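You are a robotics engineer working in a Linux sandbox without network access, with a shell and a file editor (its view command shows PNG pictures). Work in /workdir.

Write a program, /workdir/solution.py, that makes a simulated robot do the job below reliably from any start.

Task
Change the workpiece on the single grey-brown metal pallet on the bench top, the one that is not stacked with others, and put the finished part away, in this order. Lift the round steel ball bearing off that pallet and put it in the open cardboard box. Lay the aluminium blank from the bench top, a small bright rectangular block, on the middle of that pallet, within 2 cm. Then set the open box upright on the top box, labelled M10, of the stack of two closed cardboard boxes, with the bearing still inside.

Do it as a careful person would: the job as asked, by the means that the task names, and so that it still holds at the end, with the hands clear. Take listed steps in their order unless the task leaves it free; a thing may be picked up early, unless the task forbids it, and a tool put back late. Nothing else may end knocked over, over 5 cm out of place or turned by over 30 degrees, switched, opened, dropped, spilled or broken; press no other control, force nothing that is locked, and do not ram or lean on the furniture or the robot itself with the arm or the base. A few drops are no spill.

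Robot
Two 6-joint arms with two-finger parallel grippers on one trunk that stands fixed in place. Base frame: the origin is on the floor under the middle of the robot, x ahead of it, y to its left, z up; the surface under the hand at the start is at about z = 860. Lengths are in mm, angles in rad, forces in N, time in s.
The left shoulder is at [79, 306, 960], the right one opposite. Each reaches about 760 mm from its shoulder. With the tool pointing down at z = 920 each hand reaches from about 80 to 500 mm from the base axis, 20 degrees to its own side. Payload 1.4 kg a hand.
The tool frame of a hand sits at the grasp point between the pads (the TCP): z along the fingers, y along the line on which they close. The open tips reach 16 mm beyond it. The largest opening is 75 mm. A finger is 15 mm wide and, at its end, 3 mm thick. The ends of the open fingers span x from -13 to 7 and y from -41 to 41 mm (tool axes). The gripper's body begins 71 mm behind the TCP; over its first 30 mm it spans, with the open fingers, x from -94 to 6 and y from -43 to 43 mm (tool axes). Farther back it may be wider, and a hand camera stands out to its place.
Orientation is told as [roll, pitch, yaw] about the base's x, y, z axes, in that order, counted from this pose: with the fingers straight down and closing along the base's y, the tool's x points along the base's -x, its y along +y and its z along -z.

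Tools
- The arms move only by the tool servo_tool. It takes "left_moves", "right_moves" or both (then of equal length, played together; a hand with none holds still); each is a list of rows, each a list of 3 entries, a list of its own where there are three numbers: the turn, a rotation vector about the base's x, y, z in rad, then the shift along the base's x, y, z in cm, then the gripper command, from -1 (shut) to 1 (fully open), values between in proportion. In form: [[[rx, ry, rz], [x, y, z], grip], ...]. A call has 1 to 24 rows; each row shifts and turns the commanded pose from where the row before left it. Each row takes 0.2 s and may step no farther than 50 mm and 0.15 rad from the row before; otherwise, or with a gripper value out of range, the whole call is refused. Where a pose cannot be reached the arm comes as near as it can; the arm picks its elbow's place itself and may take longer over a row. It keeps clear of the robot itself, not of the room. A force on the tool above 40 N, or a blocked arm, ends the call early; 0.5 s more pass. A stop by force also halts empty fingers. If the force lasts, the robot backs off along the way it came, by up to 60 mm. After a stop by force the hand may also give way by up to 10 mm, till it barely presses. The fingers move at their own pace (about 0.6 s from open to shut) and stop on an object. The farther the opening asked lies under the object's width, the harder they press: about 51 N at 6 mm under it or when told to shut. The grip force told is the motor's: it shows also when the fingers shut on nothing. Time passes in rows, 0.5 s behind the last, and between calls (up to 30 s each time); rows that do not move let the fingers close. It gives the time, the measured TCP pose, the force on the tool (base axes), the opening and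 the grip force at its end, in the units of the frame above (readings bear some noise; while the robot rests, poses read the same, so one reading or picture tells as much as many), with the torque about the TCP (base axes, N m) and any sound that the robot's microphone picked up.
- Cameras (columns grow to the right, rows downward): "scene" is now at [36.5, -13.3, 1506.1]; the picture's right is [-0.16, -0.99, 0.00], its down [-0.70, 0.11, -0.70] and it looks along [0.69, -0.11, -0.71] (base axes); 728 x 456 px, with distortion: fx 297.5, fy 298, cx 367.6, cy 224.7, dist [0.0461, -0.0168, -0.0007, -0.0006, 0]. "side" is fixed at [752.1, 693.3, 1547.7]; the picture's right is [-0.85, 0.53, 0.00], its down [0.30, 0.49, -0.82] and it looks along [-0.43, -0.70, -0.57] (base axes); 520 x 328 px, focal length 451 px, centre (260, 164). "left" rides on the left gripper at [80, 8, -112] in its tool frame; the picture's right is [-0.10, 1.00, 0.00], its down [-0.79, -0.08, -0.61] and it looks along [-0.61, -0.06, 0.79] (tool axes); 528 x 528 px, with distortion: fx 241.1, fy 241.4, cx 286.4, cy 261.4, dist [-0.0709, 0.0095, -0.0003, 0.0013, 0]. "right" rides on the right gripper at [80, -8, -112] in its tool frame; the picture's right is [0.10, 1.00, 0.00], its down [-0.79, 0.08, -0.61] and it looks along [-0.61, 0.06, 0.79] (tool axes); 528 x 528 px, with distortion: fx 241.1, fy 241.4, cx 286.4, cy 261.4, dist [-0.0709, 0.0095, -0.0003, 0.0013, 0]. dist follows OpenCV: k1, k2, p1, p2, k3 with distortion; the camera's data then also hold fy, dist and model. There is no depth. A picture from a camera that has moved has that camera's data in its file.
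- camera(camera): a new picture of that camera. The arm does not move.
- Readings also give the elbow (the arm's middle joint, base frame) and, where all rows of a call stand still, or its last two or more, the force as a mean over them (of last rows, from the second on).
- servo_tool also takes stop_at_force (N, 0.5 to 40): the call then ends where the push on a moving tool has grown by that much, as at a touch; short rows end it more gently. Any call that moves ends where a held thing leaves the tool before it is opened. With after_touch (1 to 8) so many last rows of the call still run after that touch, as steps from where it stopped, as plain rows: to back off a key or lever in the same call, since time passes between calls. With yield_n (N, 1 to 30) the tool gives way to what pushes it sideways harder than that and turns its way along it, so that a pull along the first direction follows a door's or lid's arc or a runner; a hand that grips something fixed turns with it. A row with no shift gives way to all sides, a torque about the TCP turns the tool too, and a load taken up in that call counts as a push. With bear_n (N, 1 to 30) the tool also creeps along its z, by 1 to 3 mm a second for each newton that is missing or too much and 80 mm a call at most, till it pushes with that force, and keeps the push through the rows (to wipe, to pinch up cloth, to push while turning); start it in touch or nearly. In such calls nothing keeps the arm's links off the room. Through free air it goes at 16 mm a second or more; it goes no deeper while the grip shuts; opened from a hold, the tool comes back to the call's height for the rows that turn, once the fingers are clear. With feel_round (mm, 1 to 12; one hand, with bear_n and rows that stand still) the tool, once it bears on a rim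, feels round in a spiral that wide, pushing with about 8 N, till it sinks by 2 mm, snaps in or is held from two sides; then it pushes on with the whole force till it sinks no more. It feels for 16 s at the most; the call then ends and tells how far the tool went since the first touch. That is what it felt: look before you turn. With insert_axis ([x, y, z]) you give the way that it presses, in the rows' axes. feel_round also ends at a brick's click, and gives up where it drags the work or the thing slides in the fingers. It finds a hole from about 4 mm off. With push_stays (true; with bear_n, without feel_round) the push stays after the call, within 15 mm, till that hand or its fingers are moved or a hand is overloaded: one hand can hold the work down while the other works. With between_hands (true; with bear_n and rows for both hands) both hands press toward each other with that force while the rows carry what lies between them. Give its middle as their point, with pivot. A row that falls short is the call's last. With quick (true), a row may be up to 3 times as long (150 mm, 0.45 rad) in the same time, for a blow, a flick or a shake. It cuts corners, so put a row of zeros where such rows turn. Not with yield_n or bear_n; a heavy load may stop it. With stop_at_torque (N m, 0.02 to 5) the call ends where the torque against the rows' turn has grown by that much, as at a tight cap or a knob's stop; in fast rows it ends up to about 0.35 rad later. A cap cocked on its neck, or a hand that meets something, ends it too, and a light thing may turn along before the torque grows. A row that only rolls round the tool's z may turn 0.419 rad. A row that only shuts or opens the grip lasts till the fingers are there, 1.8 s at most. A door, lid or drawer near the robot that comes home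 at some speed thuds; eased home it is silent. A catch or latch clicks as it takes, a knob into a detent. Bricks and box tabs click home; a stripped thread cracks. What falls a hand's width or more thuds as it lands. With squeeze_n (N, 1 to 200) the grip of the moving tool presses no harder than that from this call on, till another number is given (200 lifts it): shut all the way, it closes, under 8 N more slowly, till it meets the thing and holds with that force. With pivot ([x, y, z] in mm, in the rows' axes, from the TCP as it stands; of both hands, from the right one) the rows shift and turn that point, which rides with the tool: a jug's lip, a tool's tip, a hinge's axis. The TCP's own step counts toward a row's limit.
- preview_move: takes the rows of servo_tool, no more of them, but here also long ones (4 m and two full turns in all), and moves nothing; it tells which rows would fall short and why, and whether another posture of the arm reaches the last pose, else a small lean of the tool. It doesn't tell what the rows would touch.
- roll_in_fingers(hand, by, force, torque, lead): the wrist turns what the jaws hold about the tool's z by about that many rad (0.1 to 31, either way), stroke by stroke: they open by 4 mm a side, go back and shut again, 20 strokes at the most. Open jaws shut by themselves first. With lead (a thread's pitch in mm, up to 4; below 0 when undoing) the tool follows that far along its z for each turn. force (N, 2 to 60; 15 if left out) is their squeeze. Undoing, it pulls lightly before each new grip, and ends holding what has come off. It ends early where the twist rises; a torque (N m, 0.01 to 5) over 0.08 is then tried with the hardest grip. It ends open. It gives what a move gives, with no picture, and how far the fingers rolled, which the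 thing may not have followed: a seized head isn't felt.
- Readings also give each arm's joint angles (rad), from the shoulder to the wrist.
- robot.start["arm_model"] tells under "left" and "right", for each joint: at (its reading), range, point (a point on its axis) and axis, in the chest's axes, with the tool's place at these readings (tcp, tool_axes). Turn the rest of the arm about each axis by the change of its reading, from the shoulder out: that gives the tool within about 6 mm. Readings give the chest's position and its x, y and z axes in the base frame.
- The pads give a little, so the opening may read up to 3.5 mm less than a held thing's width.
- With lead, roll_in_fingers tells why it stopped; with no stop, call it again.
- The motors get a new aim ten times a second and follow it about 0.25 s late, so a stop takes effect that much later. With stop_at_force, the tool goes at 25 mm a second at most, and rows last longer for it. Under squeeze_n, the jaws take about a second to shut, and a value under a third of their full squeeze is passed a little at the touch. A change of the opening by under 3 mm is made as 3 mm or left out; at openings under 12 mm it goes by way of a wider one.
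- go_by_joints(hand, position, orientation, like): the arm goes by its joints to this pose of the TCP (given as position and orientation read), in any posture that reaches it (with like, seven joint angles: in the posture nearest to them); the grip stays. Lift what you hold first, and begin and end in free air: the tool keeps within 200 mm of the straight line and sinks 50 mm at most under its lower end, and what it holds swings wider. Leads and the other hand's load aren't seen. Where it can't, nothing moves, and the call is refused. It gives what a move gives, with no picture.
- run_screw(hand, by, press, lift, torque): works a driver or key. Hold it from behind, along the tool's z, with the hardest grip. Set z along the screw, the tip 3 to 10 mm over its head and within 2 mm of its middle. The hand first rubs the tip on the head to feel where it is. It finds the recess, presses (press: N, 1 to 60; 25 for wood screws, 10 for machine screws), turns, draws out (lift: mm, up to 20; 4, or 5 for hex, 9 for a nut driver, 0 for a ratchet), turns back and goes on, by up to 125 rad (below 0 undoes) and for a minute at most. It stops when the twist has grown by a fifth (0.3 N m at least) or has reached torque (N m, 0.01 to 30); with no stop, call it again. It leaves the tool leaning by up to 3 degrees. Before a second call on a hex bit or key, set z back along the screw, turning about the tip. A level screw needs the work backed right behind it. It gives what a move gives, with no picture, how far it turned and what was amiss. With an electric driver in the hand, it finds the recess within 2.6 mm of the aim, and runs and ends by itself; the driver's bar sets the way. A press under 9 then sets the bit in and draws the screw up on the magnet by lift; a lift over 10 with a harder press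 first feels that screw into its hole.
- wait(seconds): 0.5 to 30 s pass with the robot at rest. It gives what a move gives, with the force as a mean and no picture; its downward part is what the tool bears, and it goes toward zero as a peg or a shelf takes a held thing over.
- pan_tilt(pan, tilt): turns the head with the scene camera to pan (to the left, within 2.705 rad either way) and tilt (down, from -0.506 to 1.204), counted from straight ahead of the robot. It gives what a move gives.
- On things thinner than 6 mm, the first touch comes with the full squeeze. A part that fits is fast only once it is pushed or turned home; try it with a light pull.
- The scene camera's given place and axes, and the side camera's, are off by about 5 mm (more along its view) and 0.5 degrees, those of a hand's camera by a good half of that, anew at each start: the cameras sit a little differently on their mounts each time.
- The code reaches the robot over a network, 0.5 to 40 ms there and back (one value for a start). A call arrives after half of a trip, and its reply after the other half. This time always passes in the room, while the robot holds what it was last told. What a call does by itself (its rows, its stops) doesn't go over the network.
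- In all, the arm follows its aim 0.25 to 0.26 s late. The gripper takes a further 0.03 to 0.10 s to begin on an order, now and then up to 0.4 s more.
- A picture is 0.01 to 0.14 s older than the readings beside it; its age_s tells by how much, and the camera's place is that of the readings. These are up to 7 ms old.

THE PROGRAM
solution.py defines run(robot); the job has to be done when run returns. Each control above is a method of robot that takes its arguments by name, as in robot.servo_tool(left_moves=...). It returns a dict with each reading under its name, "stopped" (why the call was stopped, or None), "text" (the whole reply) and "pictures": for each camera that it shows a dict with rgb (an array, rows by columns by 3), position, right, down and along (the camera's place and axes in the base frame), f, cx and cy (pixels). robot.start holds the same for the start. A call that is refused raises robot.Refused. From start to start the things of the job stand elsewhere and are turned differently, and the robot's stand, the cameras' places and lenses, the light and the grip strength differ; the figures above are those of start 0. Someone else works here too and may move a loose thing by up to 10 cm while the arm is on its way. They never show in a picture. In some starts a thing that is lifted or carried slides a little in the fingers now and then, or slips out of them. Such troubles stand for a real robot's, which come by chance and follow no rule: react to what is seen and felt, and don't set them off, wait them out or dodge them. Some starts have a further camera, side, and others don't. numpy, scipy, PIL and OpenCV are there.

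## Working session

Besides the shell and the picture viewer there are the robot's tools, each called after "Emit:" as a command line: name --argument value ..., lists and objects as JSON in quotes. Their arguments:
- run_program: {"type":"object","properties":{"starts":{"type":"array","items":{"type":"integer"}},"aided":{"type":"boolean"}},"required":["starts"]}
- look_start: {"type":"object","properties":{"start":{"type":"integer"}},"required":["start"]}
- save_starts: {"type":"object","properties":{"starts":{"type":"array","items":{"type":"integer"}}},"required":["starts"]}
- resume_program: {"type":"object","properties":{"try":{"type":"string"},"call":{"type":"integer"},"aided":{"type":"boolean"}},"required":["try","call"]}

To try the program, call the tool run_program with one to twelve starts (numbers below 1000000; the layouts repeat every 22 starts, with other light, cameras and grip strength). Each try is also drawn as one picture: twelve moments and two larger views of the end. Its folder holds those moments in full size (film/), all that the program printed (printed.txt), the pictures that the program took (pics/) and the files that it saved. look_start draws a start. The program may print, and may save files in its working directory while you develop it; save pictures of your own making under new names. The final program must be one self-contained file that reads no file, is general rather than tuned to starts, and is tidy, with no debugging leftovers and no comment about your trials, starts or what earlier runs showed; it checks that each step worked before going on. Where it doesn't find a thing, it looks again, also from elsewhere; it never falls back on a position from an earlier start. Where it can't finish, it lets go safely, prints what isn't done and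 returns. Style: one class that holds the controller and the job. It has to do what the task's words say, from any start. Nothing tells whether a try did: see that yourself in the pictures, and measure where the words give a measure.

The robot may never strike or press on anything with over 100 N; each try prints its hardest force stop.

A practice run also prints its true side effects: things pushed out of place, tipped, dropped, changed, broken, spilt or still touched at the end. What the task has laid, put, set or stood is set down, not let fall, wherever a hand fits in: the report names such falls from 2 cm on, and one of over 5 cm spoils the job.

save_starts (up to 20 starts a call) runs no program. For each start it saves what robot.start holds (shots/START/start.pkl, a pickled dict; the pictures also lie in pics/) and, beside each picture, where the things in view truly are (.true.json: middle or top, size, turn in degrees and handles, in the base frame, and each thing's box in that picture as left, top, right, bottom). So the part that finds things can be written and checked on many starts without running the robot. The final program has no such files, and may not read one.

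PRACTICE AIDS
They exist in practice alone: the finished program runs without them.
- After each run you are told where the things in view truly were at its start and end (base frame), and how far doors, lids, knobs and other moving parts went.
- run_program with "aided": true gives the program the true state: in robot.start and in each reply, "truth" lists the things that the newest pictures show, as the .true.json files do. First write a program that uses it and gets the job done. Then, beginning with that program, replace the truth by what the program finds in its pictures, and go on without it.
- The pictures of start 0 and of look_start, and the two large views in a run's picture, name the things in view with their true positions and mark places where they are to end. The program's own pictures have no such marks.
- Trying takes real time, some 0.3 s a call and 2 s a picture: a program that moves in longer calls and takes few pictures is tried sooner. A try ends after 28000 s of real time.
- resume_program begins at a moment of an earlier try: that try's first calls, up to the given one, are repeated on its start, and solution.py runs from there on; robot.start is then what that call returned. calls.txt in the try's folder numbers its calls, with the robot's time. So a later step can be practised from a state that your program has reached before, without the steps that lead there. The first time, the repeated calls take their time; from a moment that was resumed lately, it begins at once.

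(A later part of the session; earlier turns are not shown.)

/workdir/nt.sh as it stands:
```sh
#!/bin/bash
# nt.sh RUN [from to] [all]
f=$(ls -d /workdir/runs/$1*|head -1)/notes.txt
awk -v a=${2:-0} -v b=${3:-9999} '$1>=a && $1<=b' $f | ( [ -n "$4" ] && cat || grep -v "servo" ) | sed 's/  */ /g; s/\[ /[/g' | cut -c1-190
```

Emit:
run_program --starts '[22,23,24,25,26,28,29,30,31,32,33,34]' --aided true

```text
start 22: the program ran to its end; ended at 117 s after 53 calls; force stops 0; side effects: bearing was dropped, not set down; ball bearing was let fall 12 cm into its place; picture: runs/013_start22/film.png
truly, at the start (base frame, mm): ball bearing middle [470.0, -320.0, 899.0], turned 0.0 degrees; packing box middle [544.0, -12.0, 900.0], turned -27.0 degrees; aluminium blank middle [365.0, -88.0, 870.0], turned -3.0 degrees; pallet middle [461.0, -320.0, 876.0], turned 0.0 degrees; stud box middle [480.0, 220.0, 965.0], turned 0.0 degrees; left bench drawer middle [483.0, 453.0, 711.0], slid to 0.0 (shut 0.0, open 380.0); stud box middle [480.0, 220.0, 895.0], turned 90.0 degrees; sanding block middle [630.0, 580.0, 875.0], turned -80.0 degrees; dowel pin middle [620.0, -355.0, 895.0], turned 0.0 degrees; middle bench drawer middle [483.0, -100.0, 711.0], slid to 0.0 (shut 0.0, open 380.0); dowel pin middle [620.0, -400.0, 895.0], turned 0.0 degrees; dowel block middle [620.0, -400.0, 875.0], turned -90.0 degrees; dowel pin middle [650.0, -300.0, 887.0], turned 0.0 degrees; steel plate middle [655.0, 720.0, 870.0], turned 0.0 degrees; marker start button middle [782.0, 530.0, 900.0], slid to -0.0 (shut 0.0, open 4.0); right bench drawer middle [483.0, -653.0, 711.0], slid to 0.0 (shut 0.0, open 380.0)
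truly, at the end (base frame, mm): ball bearing middle [497.0, -154.0, 867.0], turned 5.0 degrees; packing box middle [544.0, -12.0, 900.0], turned -27.0 degrees; aluminium blank middle [365.0, -88.0, 870.0], turned -3.0 degrees; pallet middle [461.0, -320.0, 876.0], turned 0.0 degrees; stud box middle [480.0, 220.0, 965.0], turned 0.0 degrees; dowel pin middle [650.0, -300.0, 887.0], turned 0.0 degrees; stud box middle [480.0, 220.0, 895.0], turned 90.0 degrees; dowel pin middle [620.0, -355.0, 895.0], turned 0.0 degrees; middle bench drawer middle [483.0, -100.0, 711.0], slid to 0.0 (shut 0.0, open 380.0); dowel pin middle [620.0, -400.0, 895.0], turned 0.0 degrees; dowel block middle [620.0, -400.0, 875.0], turned -90.0 degrees
truly, parts that move: left bench drawer slides from 0 (shut) to 380 (open) mm: 0 at the start, 0 to 0 on the way, 0 at the end; middle bench drawer slides from 0 (shut) to 380 (open) mm: 0 at the start, 0 to 0 on the way, 0 at the end; marker start button slides from 0 (shut) to 4 (open) mm: -0 at the start, -0 to -0 on the way, -0 at the end; right bench drawer slides from 0 (shut) to 380 (open) mm: 0 at the start, 0 to 0 on the way, 0 at the end; bench scale tare button slides from 0 (shut) to 2 (open) mm: -0 at the start, -0 to -0 on the way, -0 at the end; heater switch turns from 0 (shut) to 90 (open) degrees: 0 at the start, 0 to 0 on the way, 0 at the end; cell stop button slides from 0 (shut) to 6 (open) mm: 0 at the start, 0 to 0 on the way, 0 at the end
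Setback: the right hand was stopped: stopped in row 2 (right hand): the held thing left the tool; the commanded pose is now the measured one
[{'name': 'ball bearing', 'centre': [497.0, -154.0, 867.0], 'size': [52.0, 52.0, 15.0], 'yaw': 5.0, 'tilt': 180, 'foot_top_z': [860.0, 875.0]}]

start 23: the program ran to its end; ended at 231 s after 119 calls; force stops 0; side effects: bearing was dropped, not set down; ball bearing was let fall 7 cm into its place; picture: runs/013_start23/film.png
truly, at the start (base frame, mm): ball bearing middle [520.0, -220.0, 899.0], turned 0.0 degrees; packing box middle [571.0, 32.0, 900.0], turned -19.0 degrees; aluminium blank middle [391.0, 69.0, 870.0], turned 51.0 degrees; pallet middle [511.0, -220.0, 876.0], turned 0.0 degrees; stud box middle [530.0, 320.0, 965.0], turned 0.0 degrees; stud box middle [530.0, 320.0, 895.0], turned 90.0 degrees; dowel pin middle [670.0, -300.0, 895.0], turned 0.0 degrees; dowel block middle [670.0, -300.0, 875.0], turned -90.0 degrees; dowel pin middle [670.0, -255.0, 895.0], turned 0.0 degrees; right bench drawer middle [533.0, -553.0, 711.0], slid to 0.0 (shut 0.0, open 380.0); left bench drawer middle [533.0, 553.0, 711.0], slid to 0.0 (shut 0.0, open 380.0); dowel pin middle [700.0, -200.0, 887.0], turned 0.0 degrees; middle bench drawer middle [533.0, 0.0, 711.0], slid to 0.0 (shut 0.0, open 380.0); job card middle [690.0, -530.0, 860.0], turned -90.0 degrees
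truly, at the end (base frame, mm): ball bearing middle [563.0, -168.0, 899.0], turned 18.0 degrees; packing box middle [533.0, 4.0, 900.0], turned -90.0 degrees; aluminium blank middle [391.0, 69.0, 870.0], turned 51.0 degrees; pallet middle [511.0, -220.0, 876.0], turned 0.0 degrees; stud box middle [530.0, 320.0, 965.0], turned 0.0 degrees; dowel pin middle [700.0, -200.0, 887.0], turned 0.0 degrees; dowel pin middle [670.0, -255.0, 895.0], turned 0.0 degrees; dowel pin middle [670.0, -300.0, 895.0], turned 0.0 degrees; middle bench drawer middle [533.0, 0.0, 711.0], slid to 0.0 (shut 0.0, open 380.0); dowel block middle [670.0, -300.0, 875.0], turned -90.0 degrees; oiling sponge middle [810.0, -178.0, 875.0]; stud box middle [530.0, 320.0, 895.0], turned 90.0 degrees; oil pad tin middle [800.0, -290.0, 869.0], turned -90.0 degrees
truly, parts that move: right bench drawer slides from 0 (shut) to 380 (open) mm: 0 at the start, 0 to 0 on the way, 0 at the end; left bench drawer slides from 0 (shut) to 380 (open) mm: 0 at the start, 0 to 0 on the way, 0 at the end; middle bench drawer slides from 0 (shut) to 380 (open) mm: 0 at the start, 0 to 0 on the way, 0 at the end; heater switch turns from 0 (shut) to 90 (open) degrees: 0 at the start, 0 to 0 on the way, 0 at the end; bench scale tare button slides from 0 (shut) to 2 (open) mm: -0 at the start, -0 to -0 on the way, -0 at the end; cell stop button slides from 0 (shut) to 6 (open) mm: 0 at the start, 0 to 0 on the way, 0 at the end
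Setback: the left hand doesn't see the box
Setback: the right hand was stopped: stopped in row 5 (right hand): the held thing left the tool; the commanded pose is now the measured one
[{'name': 'ball bearing', 'centre': [563.0, -168.0, 899.0], 'size': [52.0, 52.0, 15.0], 'yaw': 18.0, 'tilt': 180, 'foot_top_z': [892.0, 907.0]}]

start 24: the program ran to its end; ended at 140 s after 76 calls; force stops 0; side effects: bearing was dropped, not set down; ball bearing was let fall 8 cm into its place; picture: runs/013_start24/film.png
truly, at the start (base frame, mm): ball bearing middle [520.0, -220.0, 899.0], turned 0.0 degrees; packing box middle [590.0, 64.0, 900.0], turned 98.0 degrees; aluminium blank middle [390.0, -43.0, 870.0], turned 43.0 degrees; pallet middle [511.0, -220.0, 876.0], turned 0.0 degrees; stud box middle [530.0, 320.0, 965.0], turned 0.0 degrees; stud box middle [530.0, 320.0, 895.0], turned 90.0 degrees; dowel pin middle [670.0, -300.0, 895.0], turned 0.0 degrees; dowel block middle [670.0, -300.0, 875.0], turned -90.0 degrees; dowel pin middle [670.0, -255.0, 895.0], turned 0.0 degrees; left bench drawer middle [533.0, 553.0, 711.0], slid to 0.0 (shut 0.0, open 380.0); right bench drawer middle [533.0, -553.0, 711.0], slid to 0.0 (shut 0.0, open 380.0); dowel pin middle [700.0, -200.0, 887.0], turned 0.0 degrees; middle bench drawer middle [533.0, 0.0, 711.0], slid to 0.0 (shut 0.0, open 380.0); job card middle [690.0, -530.0, 860.0], turned -90.0 degrees
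truly, at the end (base frame, mm): ball bearing middle [546.0, -99.0, 883.0], turned 54.0 degrees; packing box middle [496.0, 45.0, 900.0], turned 133.0 degrees; aluminium blank middle [390.0, -43.0, 870.0], turned 43.0 degrees; pallet middle [511.0, -220.0, 876.0], turned 0.0 degrees; stud box middle [530.0, 320.0, 965.0], turned 0.0 degrees; dowel pin middle [700.0, -200.0, 887.0], turned 0.0 degrees; dowel pin middle [670.0, -255.0, 895.0], turned 0.0 degrees; middle bench drawer middle [533.0, 0.0, 711.0], slid to 0.0 (shut 0.0, open 380.0); dowel pin middle [670.0, -300.0, 895.0], turned 0.0 degrees; stud box middle [530.0, 320.0, 895.0], turned 90.0 degrees; dowel block middle [670.0, -300.0, 875.0], turned -90.0 degrees
truly, parts that move: left bench drawer slides from 0 (shut) to 380 (open) mm: 0 at the start, 0 to 0 on the way, 0 at the end; right bench drawer slides from 0 (shut) to 380 (open) mm: 0 at the start, 0 to 0 on the way, 0 at the end; middle bench drawer slides from 0 (shut) to 380 (open) mm: 0 at the start, 0 to 0 on the way, 0 at the end; heater switch turns from 0 (shut) to 90 (open) degrees: 0 at the start, 0 to 0 on the way, 0 at the end
[{'name': 'ball bearing', 'centre': [546.0, -99.0, 883.0], 'size': [52.0, 52.0, 15.0], 'yaw': 54.0, 'tilt': 137, 'foot_top_z': [854.0, 912.0]}]

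start 25: the program ran to its end; ended at 139 s after 75 calls; force stops 0; side effects: bearing was dropped, not set down; ball bearing was let fall 8 cm into its place; picture: runs/013_start25/film.png
truly, at the start (base frame, mm): ball bearing middle [520.0, -270.0, 899.0], turned 0.0 degrees; packing box middle [578.0, 11.0, 900.0], turned 97.0 degrees; aluminium blank middle [406.0, -45.0, 870.0], turned -75.0 degrees; pallet middle [511.0, -270.0, 876.0], turned 0.0 degrees; stud box middle [530.0, 270.0, 965.0], turned 0.0 degrees; stud box middle [530.0, 270.0, 895.0], turned 90.0 degrees; left bench drawer middle [533.0, 503.0, 711.0], slid to 0.0 (shut 0.0, open 380.0); dowel pin middle [670.0, -305.0, 895.0], turned 0.0 degrees; dowel pin middle [670.0, -350.0, 895.0], turned 0.0 degrees; dowel block middle [670.0, -350.0, 875.0], turned -90.0 degrees; middle bench drawer middle [533.0, -50.0, 711.0], slid to 0.0 (shut 0.0, open 380.0); dowel pin middle [700.0, -250.0, 887.0], turned 0.0 degrees; right bench drawer middle [533.0, -603.0, 711.0], slid to 0.0 (shut 0.0, open 380.0)
truly, at the end (base frame, mm): ball bearing middle [606.0, -113.0, 886.0], turned -157.0 degrees; packing box middle [529.0, -21.0, 900.0], turned 106.0 degrees; aluminium blank middle [406.0, -45.0, 870.0], turned -75.0 degrees; pallet middle [511.0, -270.0, 876.0], turned 0.0 degrees; stud box middle [530.0, 270.0, 965.0], turned 0.0 degrees; stud box middle [530.0, 270.0, 895.0], turned 90.0 degrees; dowel pin middle [700.0, -250.0, 887.0], turned 0.0 degrees; dowel pin middle [670.0, -305.0, 895.0], turned 0.0 degrees; middle bench drawer middle [533.0, -50.0, 711.0], slid to 0.0 (shut 0.0, open 380.0); dowel pin middle [670.0, -350.0, 895.0], turned 0.0 degrees
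truly, parts that move: left bench drawer slides from 0 (shut) to 380 (open) mm: 0 at the start, 0 to 0 on the way, 0 at the end; middle bench drawer slides from 0 (shut) to 380 (open) mm: 0 at the start, 0 to 0 on the way, 0 at the end; right bench drawer slides from 0 (shut) to 380 (open) mm: 0 at the start, 0 to 0 on the way, 0 at the end; heater switch turns from 0 (shut) to 90 (open) degrees: 0 at the start, 0 to 0 on the way, 0 at the end; bench scale tare button slides from 0 (shut) to 2 (open) mm: -0 at the start, -0 to -0 on the way, -0 at the end
[{'name': 'ball bearing', 'centre': [606.0, -113.0, 886.0], 'size': [52.0, 52.0, 15.0], 'yaw': -157.0, 'tilt': 90, 'foot_top_z': [851.0, 921.0]}]

start 26: the program ran to its end; ended at 143 s after 84 calls; force stops 0; side effects: bearing was dropped, not set down; ball bearing was let fall 7 cm into its place; picture: runs/013_start26/film.png
truly, at the start (base frame, mm): ball bearing middle [570.0, -270.0, 899.0], turned 0.0 degrees; packing box middle [607.0, 11.0, 900.0], turned 96.0 degrees; aluminium blank middle [437.0, -64.0, 870.0], turned 137.0 degrees; pallet middle [561.0, -270.0, 876.0], turned 0.0 degrees; stud box middle [580.0, 270.0, 965.0], turned 0.0 degrees; stud box middle [580.0, 270.0, 895.0], turned 90.0 degrees; dowel pin middle [720.0, -305.0, 895.0], turned 0.0 degrees; dowel pin middle [720.0, -350.0, 895.0], turned 0.0 degrees; dowel block middle [720.0, -350.0, 875.0], turned -90.0 degrees; dowel pin middle [750.0, -250.0, 887.0], turned 0.0 degrees; middle bench drawer middle [583.0, -50.0, 711.0], slid to 0.0 (shut 0.0, open 380.0); left bench drawer middle [583.0, 503.0, 711.0], slid to 0.0 (shut 0.0, open 380.0); right bench drawer middle [583.0, -603.0, 711.0],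 slid to 0.0 (shut 0.0, open 380.0); job card middle [740.0, -580.0, 860.0], turned -90.0 degrees
truly, at the end (base frame, mm): ball bearing middle [612.0, -96.0, 886.0], turned 51.0 degrees; packing box middle [555.0, 7.0, 900.0], turned 118.0 degrees; aluminium blank middle [437.0, -64.0, 870.0], turned 137.0 degrees; pallet middle [561.0, -270.0, 876.0], turned 0.0 degrees; stud box middle [580.0, 270.0, 965.0], turned 0.0 degrees; stud box middle [580.0, 270.0, 895.0], turned 90.0 degrees; dowel pin middle [750.0, -250.0, 887.0], turned 0.0 degrees; middle bench drawer middle [583.0, -50.0, 711.0], slid to 0.0 (shut 0.0, open 380.0); dowel pin middle [720.0, -305.0, 895.0], turned 0.0 degrees
truly, parts that move: middle bench drawer slides from 0 (shut) to 380 (open) mm: 0 at the start, 0 to 0 on the way, 0 at the end; left bench drawer slides from 0 (shut) to 380 (open) mm: 0 at the start, 0 to 0 on the way, 0 at the end; right bench drawer slides from 0 (shut) to 380 (open) mm: 0 at the start, 0 to 0 on the way, 0 at the end; heater switch turns from 0 (shut) to 90 (open) degrees: 0 at the start, 0 to 0 on the way, 0 at the end
[{'name': 'ball bearing', 'centre': [612.0, -96.0, 886.0], 'size': [52.0, 52.0, 15.0], 'yaw': 51.0, 'tilt': 90, 'foot_top_z': [851.0, 921.0]}]

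start 28: the program ran to its end; ended at 189 s after 86 calls; force stops 0; side effects: bearing was dropped, not set down; ball bearing was let fall 12 cm into its place; picture: runs/013_start28/film.png
truly, at the start (base frame, mm): ball bearing middle [520.0, -270.0, 899.0], turned 0.0 degrees; packing box middle [624.0, 3.0, 900.0], turned 71.0 degrees; aluminium blank middle [456.0, -85.0, 870.0], turned -22.0 degrees; pallet middle [511.0, -270.0, 876.0], turned 0.0 degrees; stud box middle [530.0, 270.0, 965.0], turned 0.0 degrees; stud box middle [530.0, 270.0, 895.0], turned 90.0 degrees; left bench drawer middle [533.0, 503.0, 711.0], slid to 0.0 (shut 0.0, open 380.0); dowel pin middle [670.0, -305.0, 895.0], turned 0.0 degrees; dowel pin middle [670.0, -350.0, 895.0], turned 0.0 degrees; dowel block middle [670.0, -350.0, 875.0], turned -90.0 degrees; middle bench drawer middle [533.0, -50.0, 711.0], slid to 0.0 (shut 0.0, open 380.0); dowel pin middle [700.0, -250.0, 887.0], turned 0.0 degrees; right bench drawer middle [533.0, -603.0, 711.0], slid to 0.0 (shut 0.0, open 380.0)
truly, at the end (base frame, mm): ball bearing middle [525.0, -81.0, 867.0], turned -25.0 degrees; packing box middle [526.0, 46.0, 900.0], turned 155.0 degrees; aluminium blank middle [456.0, -85.0, 870.0], turned -22.0 degrees; pallet middle [511.0, -270.0, 876.0], turned 0.0 degrees; stud box middle [530.0, 270.0, 965.0], turned 0.0 degrees; dowel pin middle [700.0, -250.0, 887.0], turned 0.0 degrees; dowel pin middle [670.0, -305.0, 895.0], turned 0.0 degrees; middle bench drawer middle [533.0, -50.0, 711.0], slid to 0.0 (shut 0.0, open 380.0); stud box middle [530.0, 270.0, 895.0], turned 90.0 degrees; dowel pin middle [670.0, -350.0, 895.0], turned 0.0 degrees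; dowel block middle [670.0, -350.0, 875.0], turned -90.0 degrees
truly, parts that move: left bench drawer slides from 0 (shut) to 380 (open) mm: 0 at the start, 0 to 0 on the way, 0 at the end; middle bench drawer slides from 0 (shut) to 380 (open) mm: 0 at the start, 0 to 0 on the way, 0 at the end; right bench drawer slides from 0 (shut) to 380 (open) mm: 0 at the start, 0 to 0 on the way, 0 at the end; heater switch turns from 0 (shut) to 90 (open) degrees: 0 at the start, 0 to 0 on the way, 0 at the end; cell stop button slides from 0 (shut) to 6 (open) mm: 0 at the start, 0 to 0 on the way, 0 at the end; reset button slides from 0 (shut) to 4 (open) mm: -0 at the start, -0 to -0 on the way, -0 at the end
Setback: the bearing cannot be reached
Setback: the bearing cannot be reached
[{'name': 'ball bearing', 'centre': [525.0, -81.0, 867.0], 'size': [52.0, 52.0, 15.0], 'yaw': -25.0, 'tilt': 180, 'foot_top_z': [860.0, 875.0]}]

start 29: the program ran to its end; ended at 147 s after 83 calls; force stops 0; side effects: bearing was dropped, not set down; ball bearing was let fall 10 cm into its place; picture: runs/013_start29/film.png
truly, at the start (base frame, mm): ball bearing middle [520.0, -220.0, 899.0], turned 0.0 degrees; packing box middle [576.0, -6.0, 900.0], turned -176.0 degrees; aluminium blank middle [394.0, -58.0, 870.0], turned 19.0 degrees; pallet middle [511.0, -220.0, 876.0], turned 0.0 degrees; stud box middle [530.0, 320.0, 965.0], turned 0.0 degrees; stud box middle [530.0, 320.0, 895.0], turned 90.0 degrees; dowel pin middle [670.0, -300.0, 895.0], turned 0.0 degrees; dowel block middle [670.0, -300.0, 875.0], turned -90.0 degrees; dowel pin middle [670.0, -255.0, 895.0], turned 0.0 degrees; left bench drawer middle [533.0, 553.0, 711.0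], slid to 0.0 (shut 0.0, open 380.0); right bench drawer middle [533.0, -553.0, 711.0], slid to 0.0 (shut 0.0, open 380.0); dowel pin middle [700.0, -200.0, 887.0], turned 0.0 degrees; middle bench drawer middle [533.0, 0.0, 711.0], slid to 0.0 (shut 0.0, open 380.0); job card middle [690.0, -530.0, 860.0], turned -90.0 degrees
truly, at the end (base frame, mm): ball bearing middle [487.0, -63.0, 886.0], turned -32.0 degrees; packing box middle [513.0, 38.0, 900.0], turned 151.0 degrees; aluminium blank middle [394.0, -58.0, 870.0], turned 19.0 degrees; pallet middle [511.0, -220.0, 876.0], turned 0.0 degrees; stud box middle [530.0, 320.0, 965.0], turned 0.0 degrees; dowel pin middle [700.0, -200.0, 887.0], turned 0.0 degrees; dowel pin middle [670.0, -255.0, 895.0], turned 0.0 degrees; middle bench drawer middle [533.0, 0.0, 711.0], slid to 0.0 (shut 0.0, open 380.0); dowel pin middle [670.0, -300.0, 895.0], turned 0.0 degrees; dowel block middle [670.0, -300.0, 875.0], turned -90.0 degrees; oiling sponge middle [810.0, -178.0, 875.0]; stud box middle [530.0, 320.0, 895.0], turned 90.0 degrees; oil pad tin middle [800.0, -290.0, 869.0], turned -90.0 degrees; heater switch middle [910.0, 142.0, 905.0], turned to 0.0 degrees (shut 0.0, open 90.0)
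truly, parts that move: left bench drawer slides from 0 (shut) to 380 (open) mm: 0 at the start, 0 to 0 on the way, 0 at the end; right bench drawer slides from 0 (shut) to 380 (open) mm: 0 at the start, 0 to 0 on the way, 0 at the end; middle bench drawer slides from 0 (shut) to 380 (open) mm: 0 at the start, 0 to 0 on the way, 0 at the end; heater switch turns from 0 (shut) to 90 (open) degrees: 0 at the start, 0 to 0 on the way, 0 at the end; cell stop button slides from 0 (shut) to 6 (open) mm: 0 at the start, 0 to 0 on the way, 0 at the end
[{'name': 'ball bearing', 'centre': [487.0, -63.0, 886.0], 'size': [52.0, 52.0, 15.0], 'yaw': -32.0, 'tilt': 90, 'foot_top_z': [851.0, 921.0]}]

start 30: the program ran to its end; ended at 241 s after 129 calls; force stops 0; side effects: bearing was dropped, not set down; ball bearing was let fall 9 cm into its place; picture: runs/013_start30/film.png
truly, at the start (base frame, mm): ball bearing middle [520.0, -220.0, 899.0], turned 0.0 degrees; packing box middle [614.0, 98.0, 900.0], turned -166.0 degrees; aluminium blank middle [417.0, -12.0, 870.0], turned 122.0 degrees; pallet middle [511.0, -220.0, 876.0], turned 0.0 degrees; stud box middle [530.0, 320.0, 965.0], turned 0.0 degrees; stud box middle [530.0, 320.0, 895.0], turned 90.0 degrees; dowel pin middle [670.0, -300.0, 895.0], turned 0.0 degrees; dowel block middle [670.0, -300.0, 875.0], turned -90.0 degrees; dowel pin middle [670.0, -255.0, 895.0], turned 0.0 degrees; right bench drawer middle [533.0, -553.0, 711.0], slid to 0.0 (shut 0.0, open 380.0); left bench drawer middle [533.0, 553.0, 711.0], slid to 0.0 (shut 0.0, open 380.0); dowel pin middle [700.0, -200.0, 887.0], turned 0.0 degrees; middle bench drawer middle [533.0, 0.0, 711.0], slid to 0.0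 (shut 0.0, open 380.0); job card middle [690.0, -530.0, 860.0], turned -90.0 degrees
truly, at the end (base frame, mm): ball bearing middle [534.0, -9.0, 871.0], turned -60.0 degrees; packing box middle [498.0, 14.0, 900.0], turned 166.0 degrees; aluminium blank middle [423.0, -396.0, 870.0], turned 74.0 degrees; pallet middle [511.0, -220.0, 876.0], turned 0.0 degrees; stud box middle [530.0, 320.0, 965.0], turned 0.0 degrees; dowel pin middle [700.0, -200.0, 887.0], turned 0.0 degrees; dowel pin middle [670.0, -255.0, 895.0], turned 0.0 degrees; middle bench drawer middle [533.0, 0.0, 711.0], slid to 0.0 (shut 0.0, open 380.0); dowel pin middle [670.0, -300.0, 895.0], turned 0.0 degrees; dowel block middle [670.0, -300.0, 875.0], turned -90.0 degrees; oiling sponge middle [810.0, -178.0, 875.0]; stud box middle [530.0, 320.0, 895.0], turned 90.0 degrees; oil pad tin middle [800.0, -290.0, 869.0], turned -90.0 degrees
truly, parts that move: right bench drawer slides from 0 (shut) to 380 (open) mm: 0 at the start, 0 to 0 on the way, 0 at the end; left bench drawer slides from 0 (shut) to 380 (open) mm: 0 at the start, 0 to 0 on the way, 0 at the end; middle bench drawer slides from 0 (shut) to 380 (open) mm: 0 at the start, 0 to 0 on the way, 0 at the end; heater switch turns from 0 (shut) to 90 (open) degrees: 0 at the start, 0 to 0 on the way, 0 at the end
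Setback: the left hand doesn't see the box
[{'name': 'ball bearing', 'centre': [534.0, -9.0, 871.0], 'size': [52.0, 52.0, 15.0], 'yaw': -60.0, 'tilt': 180, 'foot_top_z': [864.0, 879.0]}]

start 31: the program ran to its end; ended at 186 s after 112 calls; force stops 0; side effects: none; picture: runs/013_start31/film.png
truly, at the start (base frame, mm): ball bearing middle [470.0, -270.0, 899.0], turned 0.0 degrees; packing box middle [617.0, -11.0, 900.0], turned 15.0 degrees; aluminium blank middle [357.0, -110.0, 870.0], turned -73.0 degrees; pallet middle [461.0, -270.0, 876.0], turned 0.0 degrees; stud box middle [480.0, 270.0, 965.0], turned 0.0 degrees; dowel pin middle [620.0, -305.0, 895.0], turned 0.0 degrees; dowel pin middle [620.0, -350.0, 895.0], turned 0.0 degrees; dowel block middle [620.0, -350.0, 875.0], turned -90.0 degrees; stud box middle [480.0, 270.0, 895.0], turned 90.0 degrees; dowel pin middle [650.0, -250.0, 887.0], turned 0.0 degrees; middle bench drawer middle [483.0, -50.0, 711.0], slid to 0.0 (shut 0.0, open 380.0); right bench drawer middle [483.0, -603.0, 711.0], slid to 0.0 (shut 0.0, open 380.0); left bench drawer middle [483.0, 503.0, 711.0], slid to 0.0 (shut 0.0, open 380.0); job card middle [640.0, -580.0, 860.0], turned -90.0 degrees; oil pad tin middle [750.0, -340.0, 869.0], turned -90.0 degrees
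truly, at the end (base frame, mm): ball bearing middle [517.0, -27.0, 871.0], turned 41.0 degrees; packing box middle [517.0, -25.0, 900.0], turned -30.0 degrees; aluminium blank middle [459.0, -128.0, 870.0], turned -93.0 degrees; pallet middle [461.0, -270.0, 876.0], turned 0.0 degrees; stud box middle [480.0, 270.0, 965.0], turned 0.0 degrees; dowel pin middle [620.0, -305.0, 895.0], turned 0.0 degrees; dowel pin middle [650.0, -250.0, 887.0], turned 0.0 degrees; middle bench drawer middle [483.0, -50.0, 711.0], slid to 0.0 (shut 0.0, open 380.0); dowel pin middle [620.0, -350.0, 895.0], turned 0.0 degrees; dowel block middle [620.0, -350.0, 875.0], turned -90.0 degrees; oiling sponge middle [760.0, -228.0, 875.0]; oil pad tin middle [750.0, -340.0, 869.0], turned -90.0 degrees; stud box middle [480.0, 270.0, 895.0], turned 90.0 degrees
truly, parts that move: middle bench drawer slides from 0 (shut) to 380 (open) mm: 0 at the start, 0 to 0 on the way, 0 at the end; right bench drawer slides from 0 (shut) to 380 (open) mm: 0 at the start, 0 to 0 on the way, 0 at the end; left bench drawer slides from 0 (shut) to 380 (open) mm: 0 at the start, 0 to 0 on the way, 0 at the end; heater switch turns from 0 (shut) to 90 (open) degrees: 0 at the start, 0 to 0 on the way, 0 at the end; cell stop button slides from 0 (shut) to 6 (open) mm: 0 at the start, 0 to 0 on the way, 0 at the end; gauge lifting handle slides from 0 (shut) to 42 (open) mm: -0 at the start, -0 to -0 on the way, -0 at the end; reset button slides from 0 (shut) to 4 (open) mm: -0 at the start, -0 to -0 on the way, -0 at the end
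[{'name': 'aluminium blank', 'centre': [459.0, -128.0, 870.0], 'size': [60.0, 40.0, 20.0], 'yaw': -93.0, 'tilt': 180, 'foot_top_z': [860.0, 880.0]}]

start 32: the program ran to its end; ended at 181 s after 111 calls; force stops 0; side effects: blank was dropped, not set down; aluminium blank was let fall 7 cm into its place; picture: runs/013_start32/film.png
truly, at the start (base frame, mm): ball bearing middle [520.0, -220.0, 899.0], turned 0.0 degrees; packing box middle [557.0, 81.0, 900.0], turned 91.0 degrees; aluminium blank middle [386.0, -66.0, 870.0], turned -7.0 degrees; pallet middle [511.0, -220.0, 876.0], turned 0.0 degrees; stud box middle [530.0, 320.0, 965.0], turned 0.0 degrees; stud box middle [530.0, 320.0, 895.0], turned 90.0 degrees; dowel pin middle [670.0, -300.0, 895.0], turned 0.0 degrees; dowel block middle [670.0, -300.0, 875.0], turned -90.0 degrees; dowel pin middle [670.0, -255.0, 895.0], turned 0.0 degrees; left bench drawer middle [533.0, 553.0, 711.0], slid to 0.0 (shut 0.0, open 380.0); right bench drawer middle [533.0, -553.0, 711.0], slid to 0.0 (shut 0.0, open 380.0); dowel pin middle [700.0, -200.0, 887.0], turned 0.0 degrees; middle bench drawer middle [533.0, 0.0, 711.0], slid to 0.0 (shut 0.0, open 380.0); job card middle [690.0, -530.0, 860.0], turned -90.0 degrees
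truly, at the end (base frame, mm): ball bearing middle [508.0, 27.0, 871.0], turned 34.0 degrees; packing box middle [509.0, 27.0, 900.0], turned 151.0 degrees; aluminium blank middle [477.0, -87.0, 870.0], turned 8.0 degrees; pallet middle [511.0, -220.0, 876.0], turned 0.0 degrees; stud box middle [530.0, 320.0, 965.0], turned 0.0 degrees; dowel pin middle [670.0, -255.0, 895.0], turned 0.0 degrees; dowel pin middle [700.0, -200.0, 887.0], turned 0.0 degrees; middle bench drawer middle [533.0, 0.0, 711.0], slid to 0.0 (shut 0.0, open 380.0); dowel pin middle [670.0, -300.0, 895.0], turned 0.0 degrees; dowel block middle [670.0, -300.0, 875.0], turned -90.0 degrees; oiling sponge middle [810.0, -178.0, 875.0]; oil pad tin middle [800.0, -290.0, 869.0], turned -90.0 degrees; stud box middle [530.0, 320.0, 895.0], turned 90.0 degrees
truly, parts that move: left bench drawer slides from 0 (shut) to 380 (open) mm: 0 at the start, 0 to 0 on the way, 0 at the end; right bench drawer slides from 0 (shut) to 380 (open) mm: 0 at the start, 0 to 0 on the way, 0 at the end; middle bench drawer slides from 0 (shut) to 380 (open) mm: 0 at the start, 0 to 0 on the way, 0 at the end; heater switch turns from 0 (shut) to 90 (open) degrees: 0 at the start, 0 to 0 on the way, 0 at the end
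[{'name': 'aluminium blank', 'centre': [477.0, -87.0, 870.0], 'size': [60.0, 40.0, 20.0], 'yaw': 8.0, 'tilt': 180, 'foot_top_z': [860.0, 880.0]}]

start 33: the program ran to its end; ended at 115 s after 44 calls; force stops 0; side effects: blank was dropped, not set down; aluminium blank was let fall 8 cm into its place; picture: runs/013_start33/film.png
truly, at the start (base frame, mm): ball bearing middle [520.0, -220.0, 899.0], turned 0.0 degrees; packing box middle [620.0, 47.0, 900.0], turned 13.0 degrees; aluminium blank middle [437.0, -11.0, 870.0], turned 155.0 degrees; pallet middle [511.0, -220.0, 876.0], turned 0.0 degrees; stud box middle [530.0, 320.0, 965.0], turned 0.0 degrees; stud box middle [530.0, 320.0, 895.0], turned 90.0 degrees; dowel pin middle [670.0, -300.0, 895.0], turned 0.0 degrees; dowel block middle [670.0, -300.0, 875.0], turned -90.0 degrees; dowel pin middle [670.0, -255.0, 895.0], turned 0.0 degrees; left bench drawer middle [533.0, 553.0, 711.0], slid to 0.0 (shut 0.0, open 380.0); right bench drawer middle [533.0, -553.0, 711.0], slid to 0.0 (shut 0.0, open 380.0); dowel pin middle [700.0, -200.0, 887.0], turned 0.0 degrees; middle bench drawer middle [533.0, 0.0, 711.0], slid to 0.0 (shut 0.0, open 380.0); job card middle [690.0, -530.0, 860.0], turned -90.0 degrees
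truly, at the end (base frame, mm): ball bearing middle [520.0, -220.0, 899.0], turned 0.0 degrees; packing box middle [620.0, 47.0, 900.0], turned 13.0 degrees; aluminium blank middle [498.0, -53.0, 870.0], turned -174.0 degrees; pallet middle [511.0, -220.0, 876.0], turned 0.0 degrees; stud box middle [530.0, 320.0, 965.0], turned 0.0 degrees; dowel pin middle [670.0, -255.0, 895.0], turned 0.0 degrees; dowel pin middle [700.0, -200.0, 887.0], turned 0.0 degrees; middle bench drawer middle [533.0, 0.0, 711.0], slid to 0.0 (shut 0.0, open 380.0); dowel pin middle [670.0, -300.0, 895.0], turned 0.0 degrees; dowel block middle [670.0, -300.0, 875.0], turned -90.0 degrees; oiling sponge middle [810.0, -178.0, 875.0]; oil pad tin middle [800.0, -290.0, 869.0], turned -90.0 degrees; stud box middle [530.0, 320.0, 895.0], turned 90.0 degrees
truly, parts that move: left bench drawer slides from 0 (shut) to 380 (open) mm: 0 at the start, 0 to 0 on the way, 0 at the end; right bench drawer slides from 0 (shut) to 380 (open) mm: 0 at the start, 0 to 0 on the way, 0 at the end; middle bench drawer slides from 0 (shut) to 380 (open) mm: 0 at the start, 0 to 0 on the way, 0 at the end
[{'name': 'aluminium blank', 'centre': [498.0, -53.0, 870.0], 'size': [60.0, 40.0, 20.0], 'yaw': -174.0, 'tilt': 180, 'foot_top_z': [860.0, 880.0]}]

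start 34: the program ran to its end; ended at 169 s after 90 calls; force stops 0; side effects: blank was dropped, not set down; aluminium blank was let fall 6 cm into its place; picture: runs/013_start34/film.png
truly, at the start (base frame, mm): ball bearing middle [470.0, -220.0, 899.0], turned 0.0 degrees; packing box middle [538.0, 18.0, 900.0], turned -23.0 degrees; aluminium blank middle [341.0, -55.0, 870.0], turned -84.0 degrees; pallet middle [461.0, -220.0, 876.0], turned 0.0 degrees; stud box middle [480.0, 320.0, 965.0], turned 0.0 degrees; stud box middle [480.0, 320.0, 895.0], turned 90.0 degrees; dowel pin middle [620.0, -300.0, 895.0], turned 0.0 degrees; dowel block middle [620.0, -300.0, 875.0], turned -90.0 degrees; dowel pin middle [620.0, -255.0, 895.0], turned 0.0 degrees; right bench drawer middle [483.0, -553.0, 711.0], slid to 0.0 (shut 0.0, open 380.0); dowel pin middle [650.0, -200.0, 887.0], turned 0.0 degrees; middle bench drawer middle [483.0, 0.0, 711.0], slid to 0.0 (shut 0.0, open 380.0); job card middle [640.0, -530.0, 860.0], turned -90.0 degrees; left bench drawer middle [483.0, 553.0, 711.0], slid to 0.0 (shut 0.0, open 380.0); oil pad tin middle [750.0, -290.0, 869.0], turned -90.0 degrees
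truly, at the end (base frame, mm): ball bearing middle [538.0, 16.0, 871.0], turned 46.0 degrees; packing box middle [538.0, 18.0, 900.0], turned -23.0 degrees; aluminium blank middle [321.0, -95.0, 870.0], turned -134.0 degrees; pallet middle [461.0, -220.0, 876.0], turned 0.0 degrees; stud box middle [480.0, 320.0, 965.0], turned 0.0 degrees; dowel pin middle [620.0, -255.0, 895.0], turned 0.0 degrees; dowel pin middle [650.0, -200.0, 887.0], turned 0.0 degrees; dowel pin middle [620.0, -300.0, 895.0], turned 0.0 degrees; dowel block middle [620.0, -300.0, 875.0], turned -90.0 degrees; middle bench drawer middle [483.0, 0.0, 711.0], slid to 0.0 (shut 0.0, open 380.0); oiling sponge middle [760.0, -178.0, 875.0]; oil pad tin middle [750.0, -290.0, 869.0], turned -90.0 degrees; stud box middle [480.0, 320.0, 895.0], turned 90.0 degrees
truly, parts that move: right bench drawer slides from 0 (shut) to 380 (open) mm: 0 at the start, 0 to 0 on the way, 0 at the end; middle bench drawer slides from 0 (shut) to 380 (open) mm: 0 at the start, 0 to 0 on the way, 0 at the end; left bench drawer slides from 0 (shut) to 380 (open) mm: 0 at the start, 0 to 0 on the way, 0 at the end; heater switch turns from 0 (shut) to 90 (open) degrees: 0 at the start, 0 to 0 on the way, 0 at the end; cell stop button slides from 0 (shut) to 6 (open) mm: 0 at the start, 0 to 0 on the way, 0 at the end
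Setback: the blank isn't where it was
[{'name': 'aluminium blank', 'centre': [321.0, -95.0, 870.0], 'size': [60.0, 40.0, 20.0], 'yaw': -134.0, 'tilt': 180, 'foot_top_z': [860.0, 880.0]}]
```

```bash
cd /workdir; ./nt.sh 013_start22 25 60 | cut -c1-150; echo; ./nt.sh 013_start23 95 120 | cut -c1-150;  echo; ./nt.sh 013_start28 0 60 | cut -c1-170
```

```text
 25 71.0 WORK
 27 72.1 look scene ('top box', 'box', 'pallet', 'blank', 'bearing') | top 0.80/420 box 0.77/719 pal 0.78/273 bla 0.92/125 bea 0.90/85 low 0.80/237 | 
 27 72.1 PICK bearing
 31 79.6 look right ('bearing',) | fin 0.92/430 box 0.90/263 pal 0.97/648 bea 0.95/306 | bea[5 -8 1] 0.4s
 33 81.1 look right ('bearing',) | fin 0.87/430 box 0.90/230 pal 0.99/597 bea 0.96/308 | bea[5 -8 1] 0.1s
 35 82.4 look right ('bearing',) | fin 0.90/429 box 0.91/198 pal 0.99/807 bea 0.92/300 | bea[6 -8 0] 0.2s
 35 82.4 GRASP right bearing 52
 39 86.7 look right () | fin 0.91/386 bea 0.91/286 ; fin 0.90/393 bea 0.94/286 ; fin 0.91/386 box 0.86/261 pal 0.99/546 bea 0.91/286 | bea[6 -8 0] 0.4
 39 86.7 LAY box
 43 93.1 RELEASE right
 47 101.5 PLACE [511.2 -223.4 860. ]
 48 101.5 look scene () | top 0.80/420 box 0.77/720 pal 0.79/273 bla 0.92/125 low 0.80/237 | 0.2s
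 50 106.6 look right () | fin 0.92/428 box 0.91/1100 pal 0.97/475 | 0.5s
 53 117.1 look left () | fin 0.95/421 box 0.88/824 pal 0.89/431 | 0.5s

 95 190.9 look right ('bearing',) | fin 0.92/411 box 0.83/863 pal 0.97/694 bea 0.95/303 | bea[0 -2 1] 0.2s
 97 192.2 look right ('bearing',) | fin 0.88/411 box 0.80/544 pal 0.96/758 bea 0.96/299 | bea[0 -1 1] 0.1s
100 194.4 look right ('bearing',) | fin 0.91/411 box 0.90/236 pal 0.96/808 bea 0.93/299 | bea[1 -1 1] 0.1s
100 194.4 GRASP right bearing 52
104 198.8 look right () | fin 0.84/367 bea 0.92/282 ; fin 0.85/374 bea 0.94/283 ; fin 0.84/367 box 0.84/955 pal 0.98/599 bea 0.92/282 | bea[1 -1 1] 0.
104 198.8 LAY box
108 205.9 RELEASE right
112 214.3 PLACE [541.9 -113.9 860. ]
113 214.3 look scene () | top 0.87/530 box 0.81/948 pal 0.90/331 bla 0.79/158 low 0.94/296 | 0.1s
115 219.4 look right () | fin 0.88/407 top 0.80/182 box 0.84/1816 pal 0.98/462 low 0.94/82 | 0.6s
119 230.8 look left () | fin 0.85/417 box 0.85/1429 pal 0.96/450 | 0.5s

 0 0.0 FAULT study:bedge8
 4 16.0 WORK
 6 17.1 look scene ('top box', 'box', 'pallet', 'blank', 'bearing') | 13 fits ; top 0.79/423 box 0.75/636 bla 0.92/120 bea 0.97/80 | bea[29 -36 -31] pal[147 252 0] 5.9s
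 6 17.1 GAUGE left
 8 29.5 look left () | fin 0.88/408 top 0.91/560 box 0.74/643 pal 0.46/71 bla 0.81/156 bea 0.28/72 low 0.45/378 ; fin 0.88/408 top 0.91/560 box 0.75/643 pal 0.44/71 bla 0
 9 39.1 GAUGE right
 11 44.2 look right () | fin 0.94/432 top 0.87/332 box 0.79/597 pal 0.33/17 bla 0.82/198 bea 0.21/135 low 0.46/217 ; fin 0.94/432 top 0.87/332 box 0.79/597 bla 0.83/198 l
 12 53.6 PICK bearing
 12 53.6 SETBACK the bearing cannot be reached
 12 53.6 WORK
 14 57.3 look scene ('top box', 'box', 'pallet', 'blank', 'bearing') | 8 fits ; top 0.79/422 box 0.78/722 pal 0.67/271 bla 0.93/120 | bea[28 -32 -31] pal[2 -18 0] 1.3s
 14 57.3 PICK bearing
 14 57.3 SETBACK the bearing cannot be reached
 14 57.3 WORK
 16 88.4 look scene ('top box', 'box', 'pallet', 'blank', 'bearing') | bea 0.98/85 ; none ; top 0.77/422 box 0.79/722 pal 0.66/271 bla 0.93/120 bea 0.98/85 low 0.51/179 ;
 16 88.4 MOVE_BOX bench
 19 98.9 look right ('box',) | fin 0.83/419 box 0.88/1675 pal 0.93/421 bea 0.93/137 | box[0 -15 0] pal[2 -16 0] 0.7s
 22 101.1 look right ('box',) | fin 0.87/418 box 0.85/1543 pal 0.98/416 bea 0.97/143 | box[0 -15 0] pal[2 -16 0] 0.1s
 25 103.8 look right ('box',) | fin 0.85/210 box 0.89/976 pal 0.91/358 | box[1 -16 0] pal[2 -16 0] 0.2s
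 25 103.8 GRASP right box 4.0
 30 107.8 look right () | fin 0.63/132 box 0.85/742 ; fin 0.72/111 box 0.87/765 ; fin 0.63/132 box 0.85/742 pal 0.95/379 | box[0 -16 0] pal[2 -16 0] 0.8s
 31 107.8 look scene () | box 0.82/413 ; box 0.83/414 ; top 0.79/422 box 0.82/413 pal 0.66/66 bla 0.70/104 low 0.47/179 ; top 0.78/422 box 0.82/413 pal 0.67/66 bla 0.70/1
 35 117.0 look right () | fin 0.64/221 box 0.89/737 ; fin 0.66/189 box 0.91/737 ; fin 0.64/221 box 0.87/737 | box[-1 -9 0] 0.8s
 36 117.0 look scene () | box 0.74/709 ; box 0.75/709 ; top 0.79/422 box 0.75/709 pal 0.62/87 bla 0.93/121 bea 0.99/20 low 0.42/150 ; top 0.79/422 box 0.75/709 pal 0.62/8
 39 120.5 look right () | fin 0.56/221 box 0.95/738 ; fin 0.56/221 box 0.95/738 ; fin 0.58/216 box 0.93/738 | box[0 -9 0] 0.7s
 40 120.5 look scene () | box 0.75/694 ; box 0.75/694 ; top 0.79/422 box 0.75/694 pal 0.67/80 bla 0.91/121 bea 0.99/19 low 0.48/167 ; top 0.79/422 box 0.75/694 pal 0.67/8
 40 120.5 SET_DOWN right 860.0
 44 124.7 OFF 7 [1.7 0.5 7.2] margin 0.21
 49 128.4 RELEASE right
 52 131.8 look right ('box',) | fin 0.77/425 top 0.92/230 box 0.87/1706 low 0.91/28 | box[1 -11 0] 0.5s
 53 137.3 WORK
 55 138.3 look scene ('top box', 'box', 'pallet', 'blank', 'bearing') | top 0.77/422 box 0.77/782 pal 0.69/271 bla 0.92/121 bea 0.97/85 low 0.49/192 ; top 0.77/422 box 0.
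 55 138.3 PICK bearing
 59 146.0 look right ('bearing',) | fin 0.95/434 box 0.82/317 pal 0.98/645 bea 0.96/310 | bea[0 -16 1] 0.5s
```

```bash
cd /workdir; for r in 013_start23 013_start30 012_start3 012_start10; do echo == $r; ./nt.sh $r | grep -B3 -A6 "doesn't see the box" | cut -c1-190; done
```

```text
== 013_start23
 11 43.5 look right () | fin 0.92/410 top 0.85/319 box 0.82/760 pal 0.92/450 bla 0.83/177 bea 0.96/134 low 0.80/205 | 1.7s
 12 50.2 MOVE_BOX bench
 16 60.6 look left ('box',) MISS ['box'] | fin 0.85/418 box 0.30/1842 pal 0.86/506 bea 0.84/198 ; fin 0.85/418 pal 0.93/501 bea 0.89/201 ; fin 0.85/419 box 0.87/1541 | box[-57 51 0] 2.5s
 16 60.6 SETBACK the left hand doesn't see the box
 17 68.2 WORK
 19 69.2 look scene ('top box', 'box', 'pallet', 'blank', 'bearing') | top 0.88/530 box 0.37/918 pal 0.87/330 bla 0.80/158 bea 0.97/103 low 0.94/296 ; top 0.88/530 pal 0.87/330 bla 0.81/158 
 19 69.2 GAUGE left
 21 76.2 look left () | fin 0.96/414 top 0.95/681 box 0.82/711 pal 0.83/255 bla 0.87/244 bea 0.48/83 low 0.97/363 ; fin 0.96/415 top 0.95/681 box 0.82/711 pal 0.83/255 bla 0.87/244 low 0.97/
 22 84.3 MOVE_BOX bench
 26 109.6 look left ('box',) | fin 0.86/416 box 0.85/1322 pal 0.98/480 bea 0.96/300 | box[1 -1 0] 1.0s
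== 013_start30
 48 114.0 MOVE_BOX bench
 51 121.9 look left ('box',) | fin 0.80/397 box 0.56/2051 pal 0.70/164 bea 0.36/43 ; fin 0.80/397 box 0.56/2064 pal 0.71/164 | box[58 -4 0] 1.0s
 54 124.5 look left ('box',) MISS ['box'] | fin 0.83/396 box 0.17/1877 pal 0.69/134 bea 0.27/75 ; fin 0.82/396 pal 0.77/123 | box[89 -6 0] 1.2s
 54 124.5 SETBACK the left hand doesn't see the box
 56 133.6 WORK
 58 134.6 look scene ('top box', 'box', 'pallet', 'blank', 'bearing') | top 0.85/468 box 0.21/760 pal 0.85/292 bla 0.90/148 bea 0.96/91 low 0.94/261 ; top 0.86/468 pal 0.85/292 bla 0.90/148 
 58 134.6 GAUGE left
 60 141.4 look left () | fin 0.86/399 top 0.93/660 box 0.75/1104 pal 0.81/269 bla 0.80/126 bea 0.26/80 low 0.92/402 ; fin 0.86/398 top 0.93/660 box 0.75/1104 pal 0.81/269 bla 0.80/126 low 0.
 61 149.7 MOVE_BOX bench
 64 158.3 look left ('box',) | fin 0.86/400 top 0.92/231 box 0.88/1669 pal 0.87/253 low 0.89/65 | box[0 -3 0] 0.6s
== 012_start3
 49 95.7 look scene ('top box', 'box', 'pallet', 'blank', 'bearing') | top 0.80/423 box 0.78/732 pal 0.86/268 bla 0.82/128 bea 0.98/83 low 0.89/242 | 0.3s
 49 95.7 MOVE_BOX bench
 52 104.5 look left ('box',) MISS ['box'] | fin 0.88/435 top 0.95/406 box 0.32/2178 low 0.95/587 ; fin 0.88/435 top 0.97/434 low 0.96/585 ; fin 0.88/436 box 0.82/1690 | box[3 48 0] 3.1s
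 52 104.5 SETBACK the left hand doesn't see the box
 53 112.8 WORK
 55 113.8 look scene ('top box', 'box', 'pallet', 'blank', 'bearing') | top 0.79/423 box 0.47/736 pal 0.85/268 bla 0.84/128 bea 0.98/83 low 0.88/242 ; top 0.79/423 pal 0.85/268 bla 0.84/128 
 55 113.8 GAUGE left
 57 120.9 look left () | fin 0.91/440 top 0.93/647 box 0.75/773 pal 0.80/219 bla 0.80/183 bea 0.27/78 low 0.97/444 ; fin 0.91/440 top 0.93/647 box 0.75/773 pal 0.80/219 bla 0.79/183 low 0.96
 58 129.7 PICK bearing
 61 135.8 look right ('bearing',) | fin 0.91/424 box 0.89/863 pal 0.96/669 bea 0.96/299 | bea[4 -8 0] 0.6s
== 012_start10
 11 43.6 look right () | fin 0.94/424 top 0.75/251 box 0.73/656 pal 0.85/474 bla 0.90/231 bea 0.93/140 low 0.76/146 | 1.8s
 12 50.5 MOVE_BOX bench
 16 62.2 look left ('box',) MISS ['box'] | fin 0.84/389 box 0.26/2005 pal 0.92/109 bla 0.88/70 bea 0.26/68 ; fin 0.85/388 pal 0.95/104 bla 0.89/73 | box[-61 -6 0] 1.9s
 16 62.2 SETBACK the left hand doesn't see the box
 18 71.9 WORK
 20 72.9 look scene ('top box', 'box', 'pallet', 'blank', 'bearing') | top 0.88/482 box 0.43/844 pal 0.91/302 bla 0.97/147 bea 0.95/94 low 0.93/269 ; top 0.88/483 pal 0.91/302 bla 0.97/147 b
 20 72.9 GAUGE left
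 22 80.0 look left () | fin 0.87/390 top 0.94/691 box 0.83/850 pal 0.84/271 bla 0.92/199 bea 0.43/81 low 0.95/381 ; fin 0.88/390 top 0.94/691 box 0.83/850 pal 0.84/271 bla 0.92/199 low 0.95/
 23 88.8 MOVE_BOX bench
 26 99.7 look right ('box',) | fin 0.77/409 box 0.74/1442 pal 0.86/175 | box[-1 -2 0] 0.9s
```

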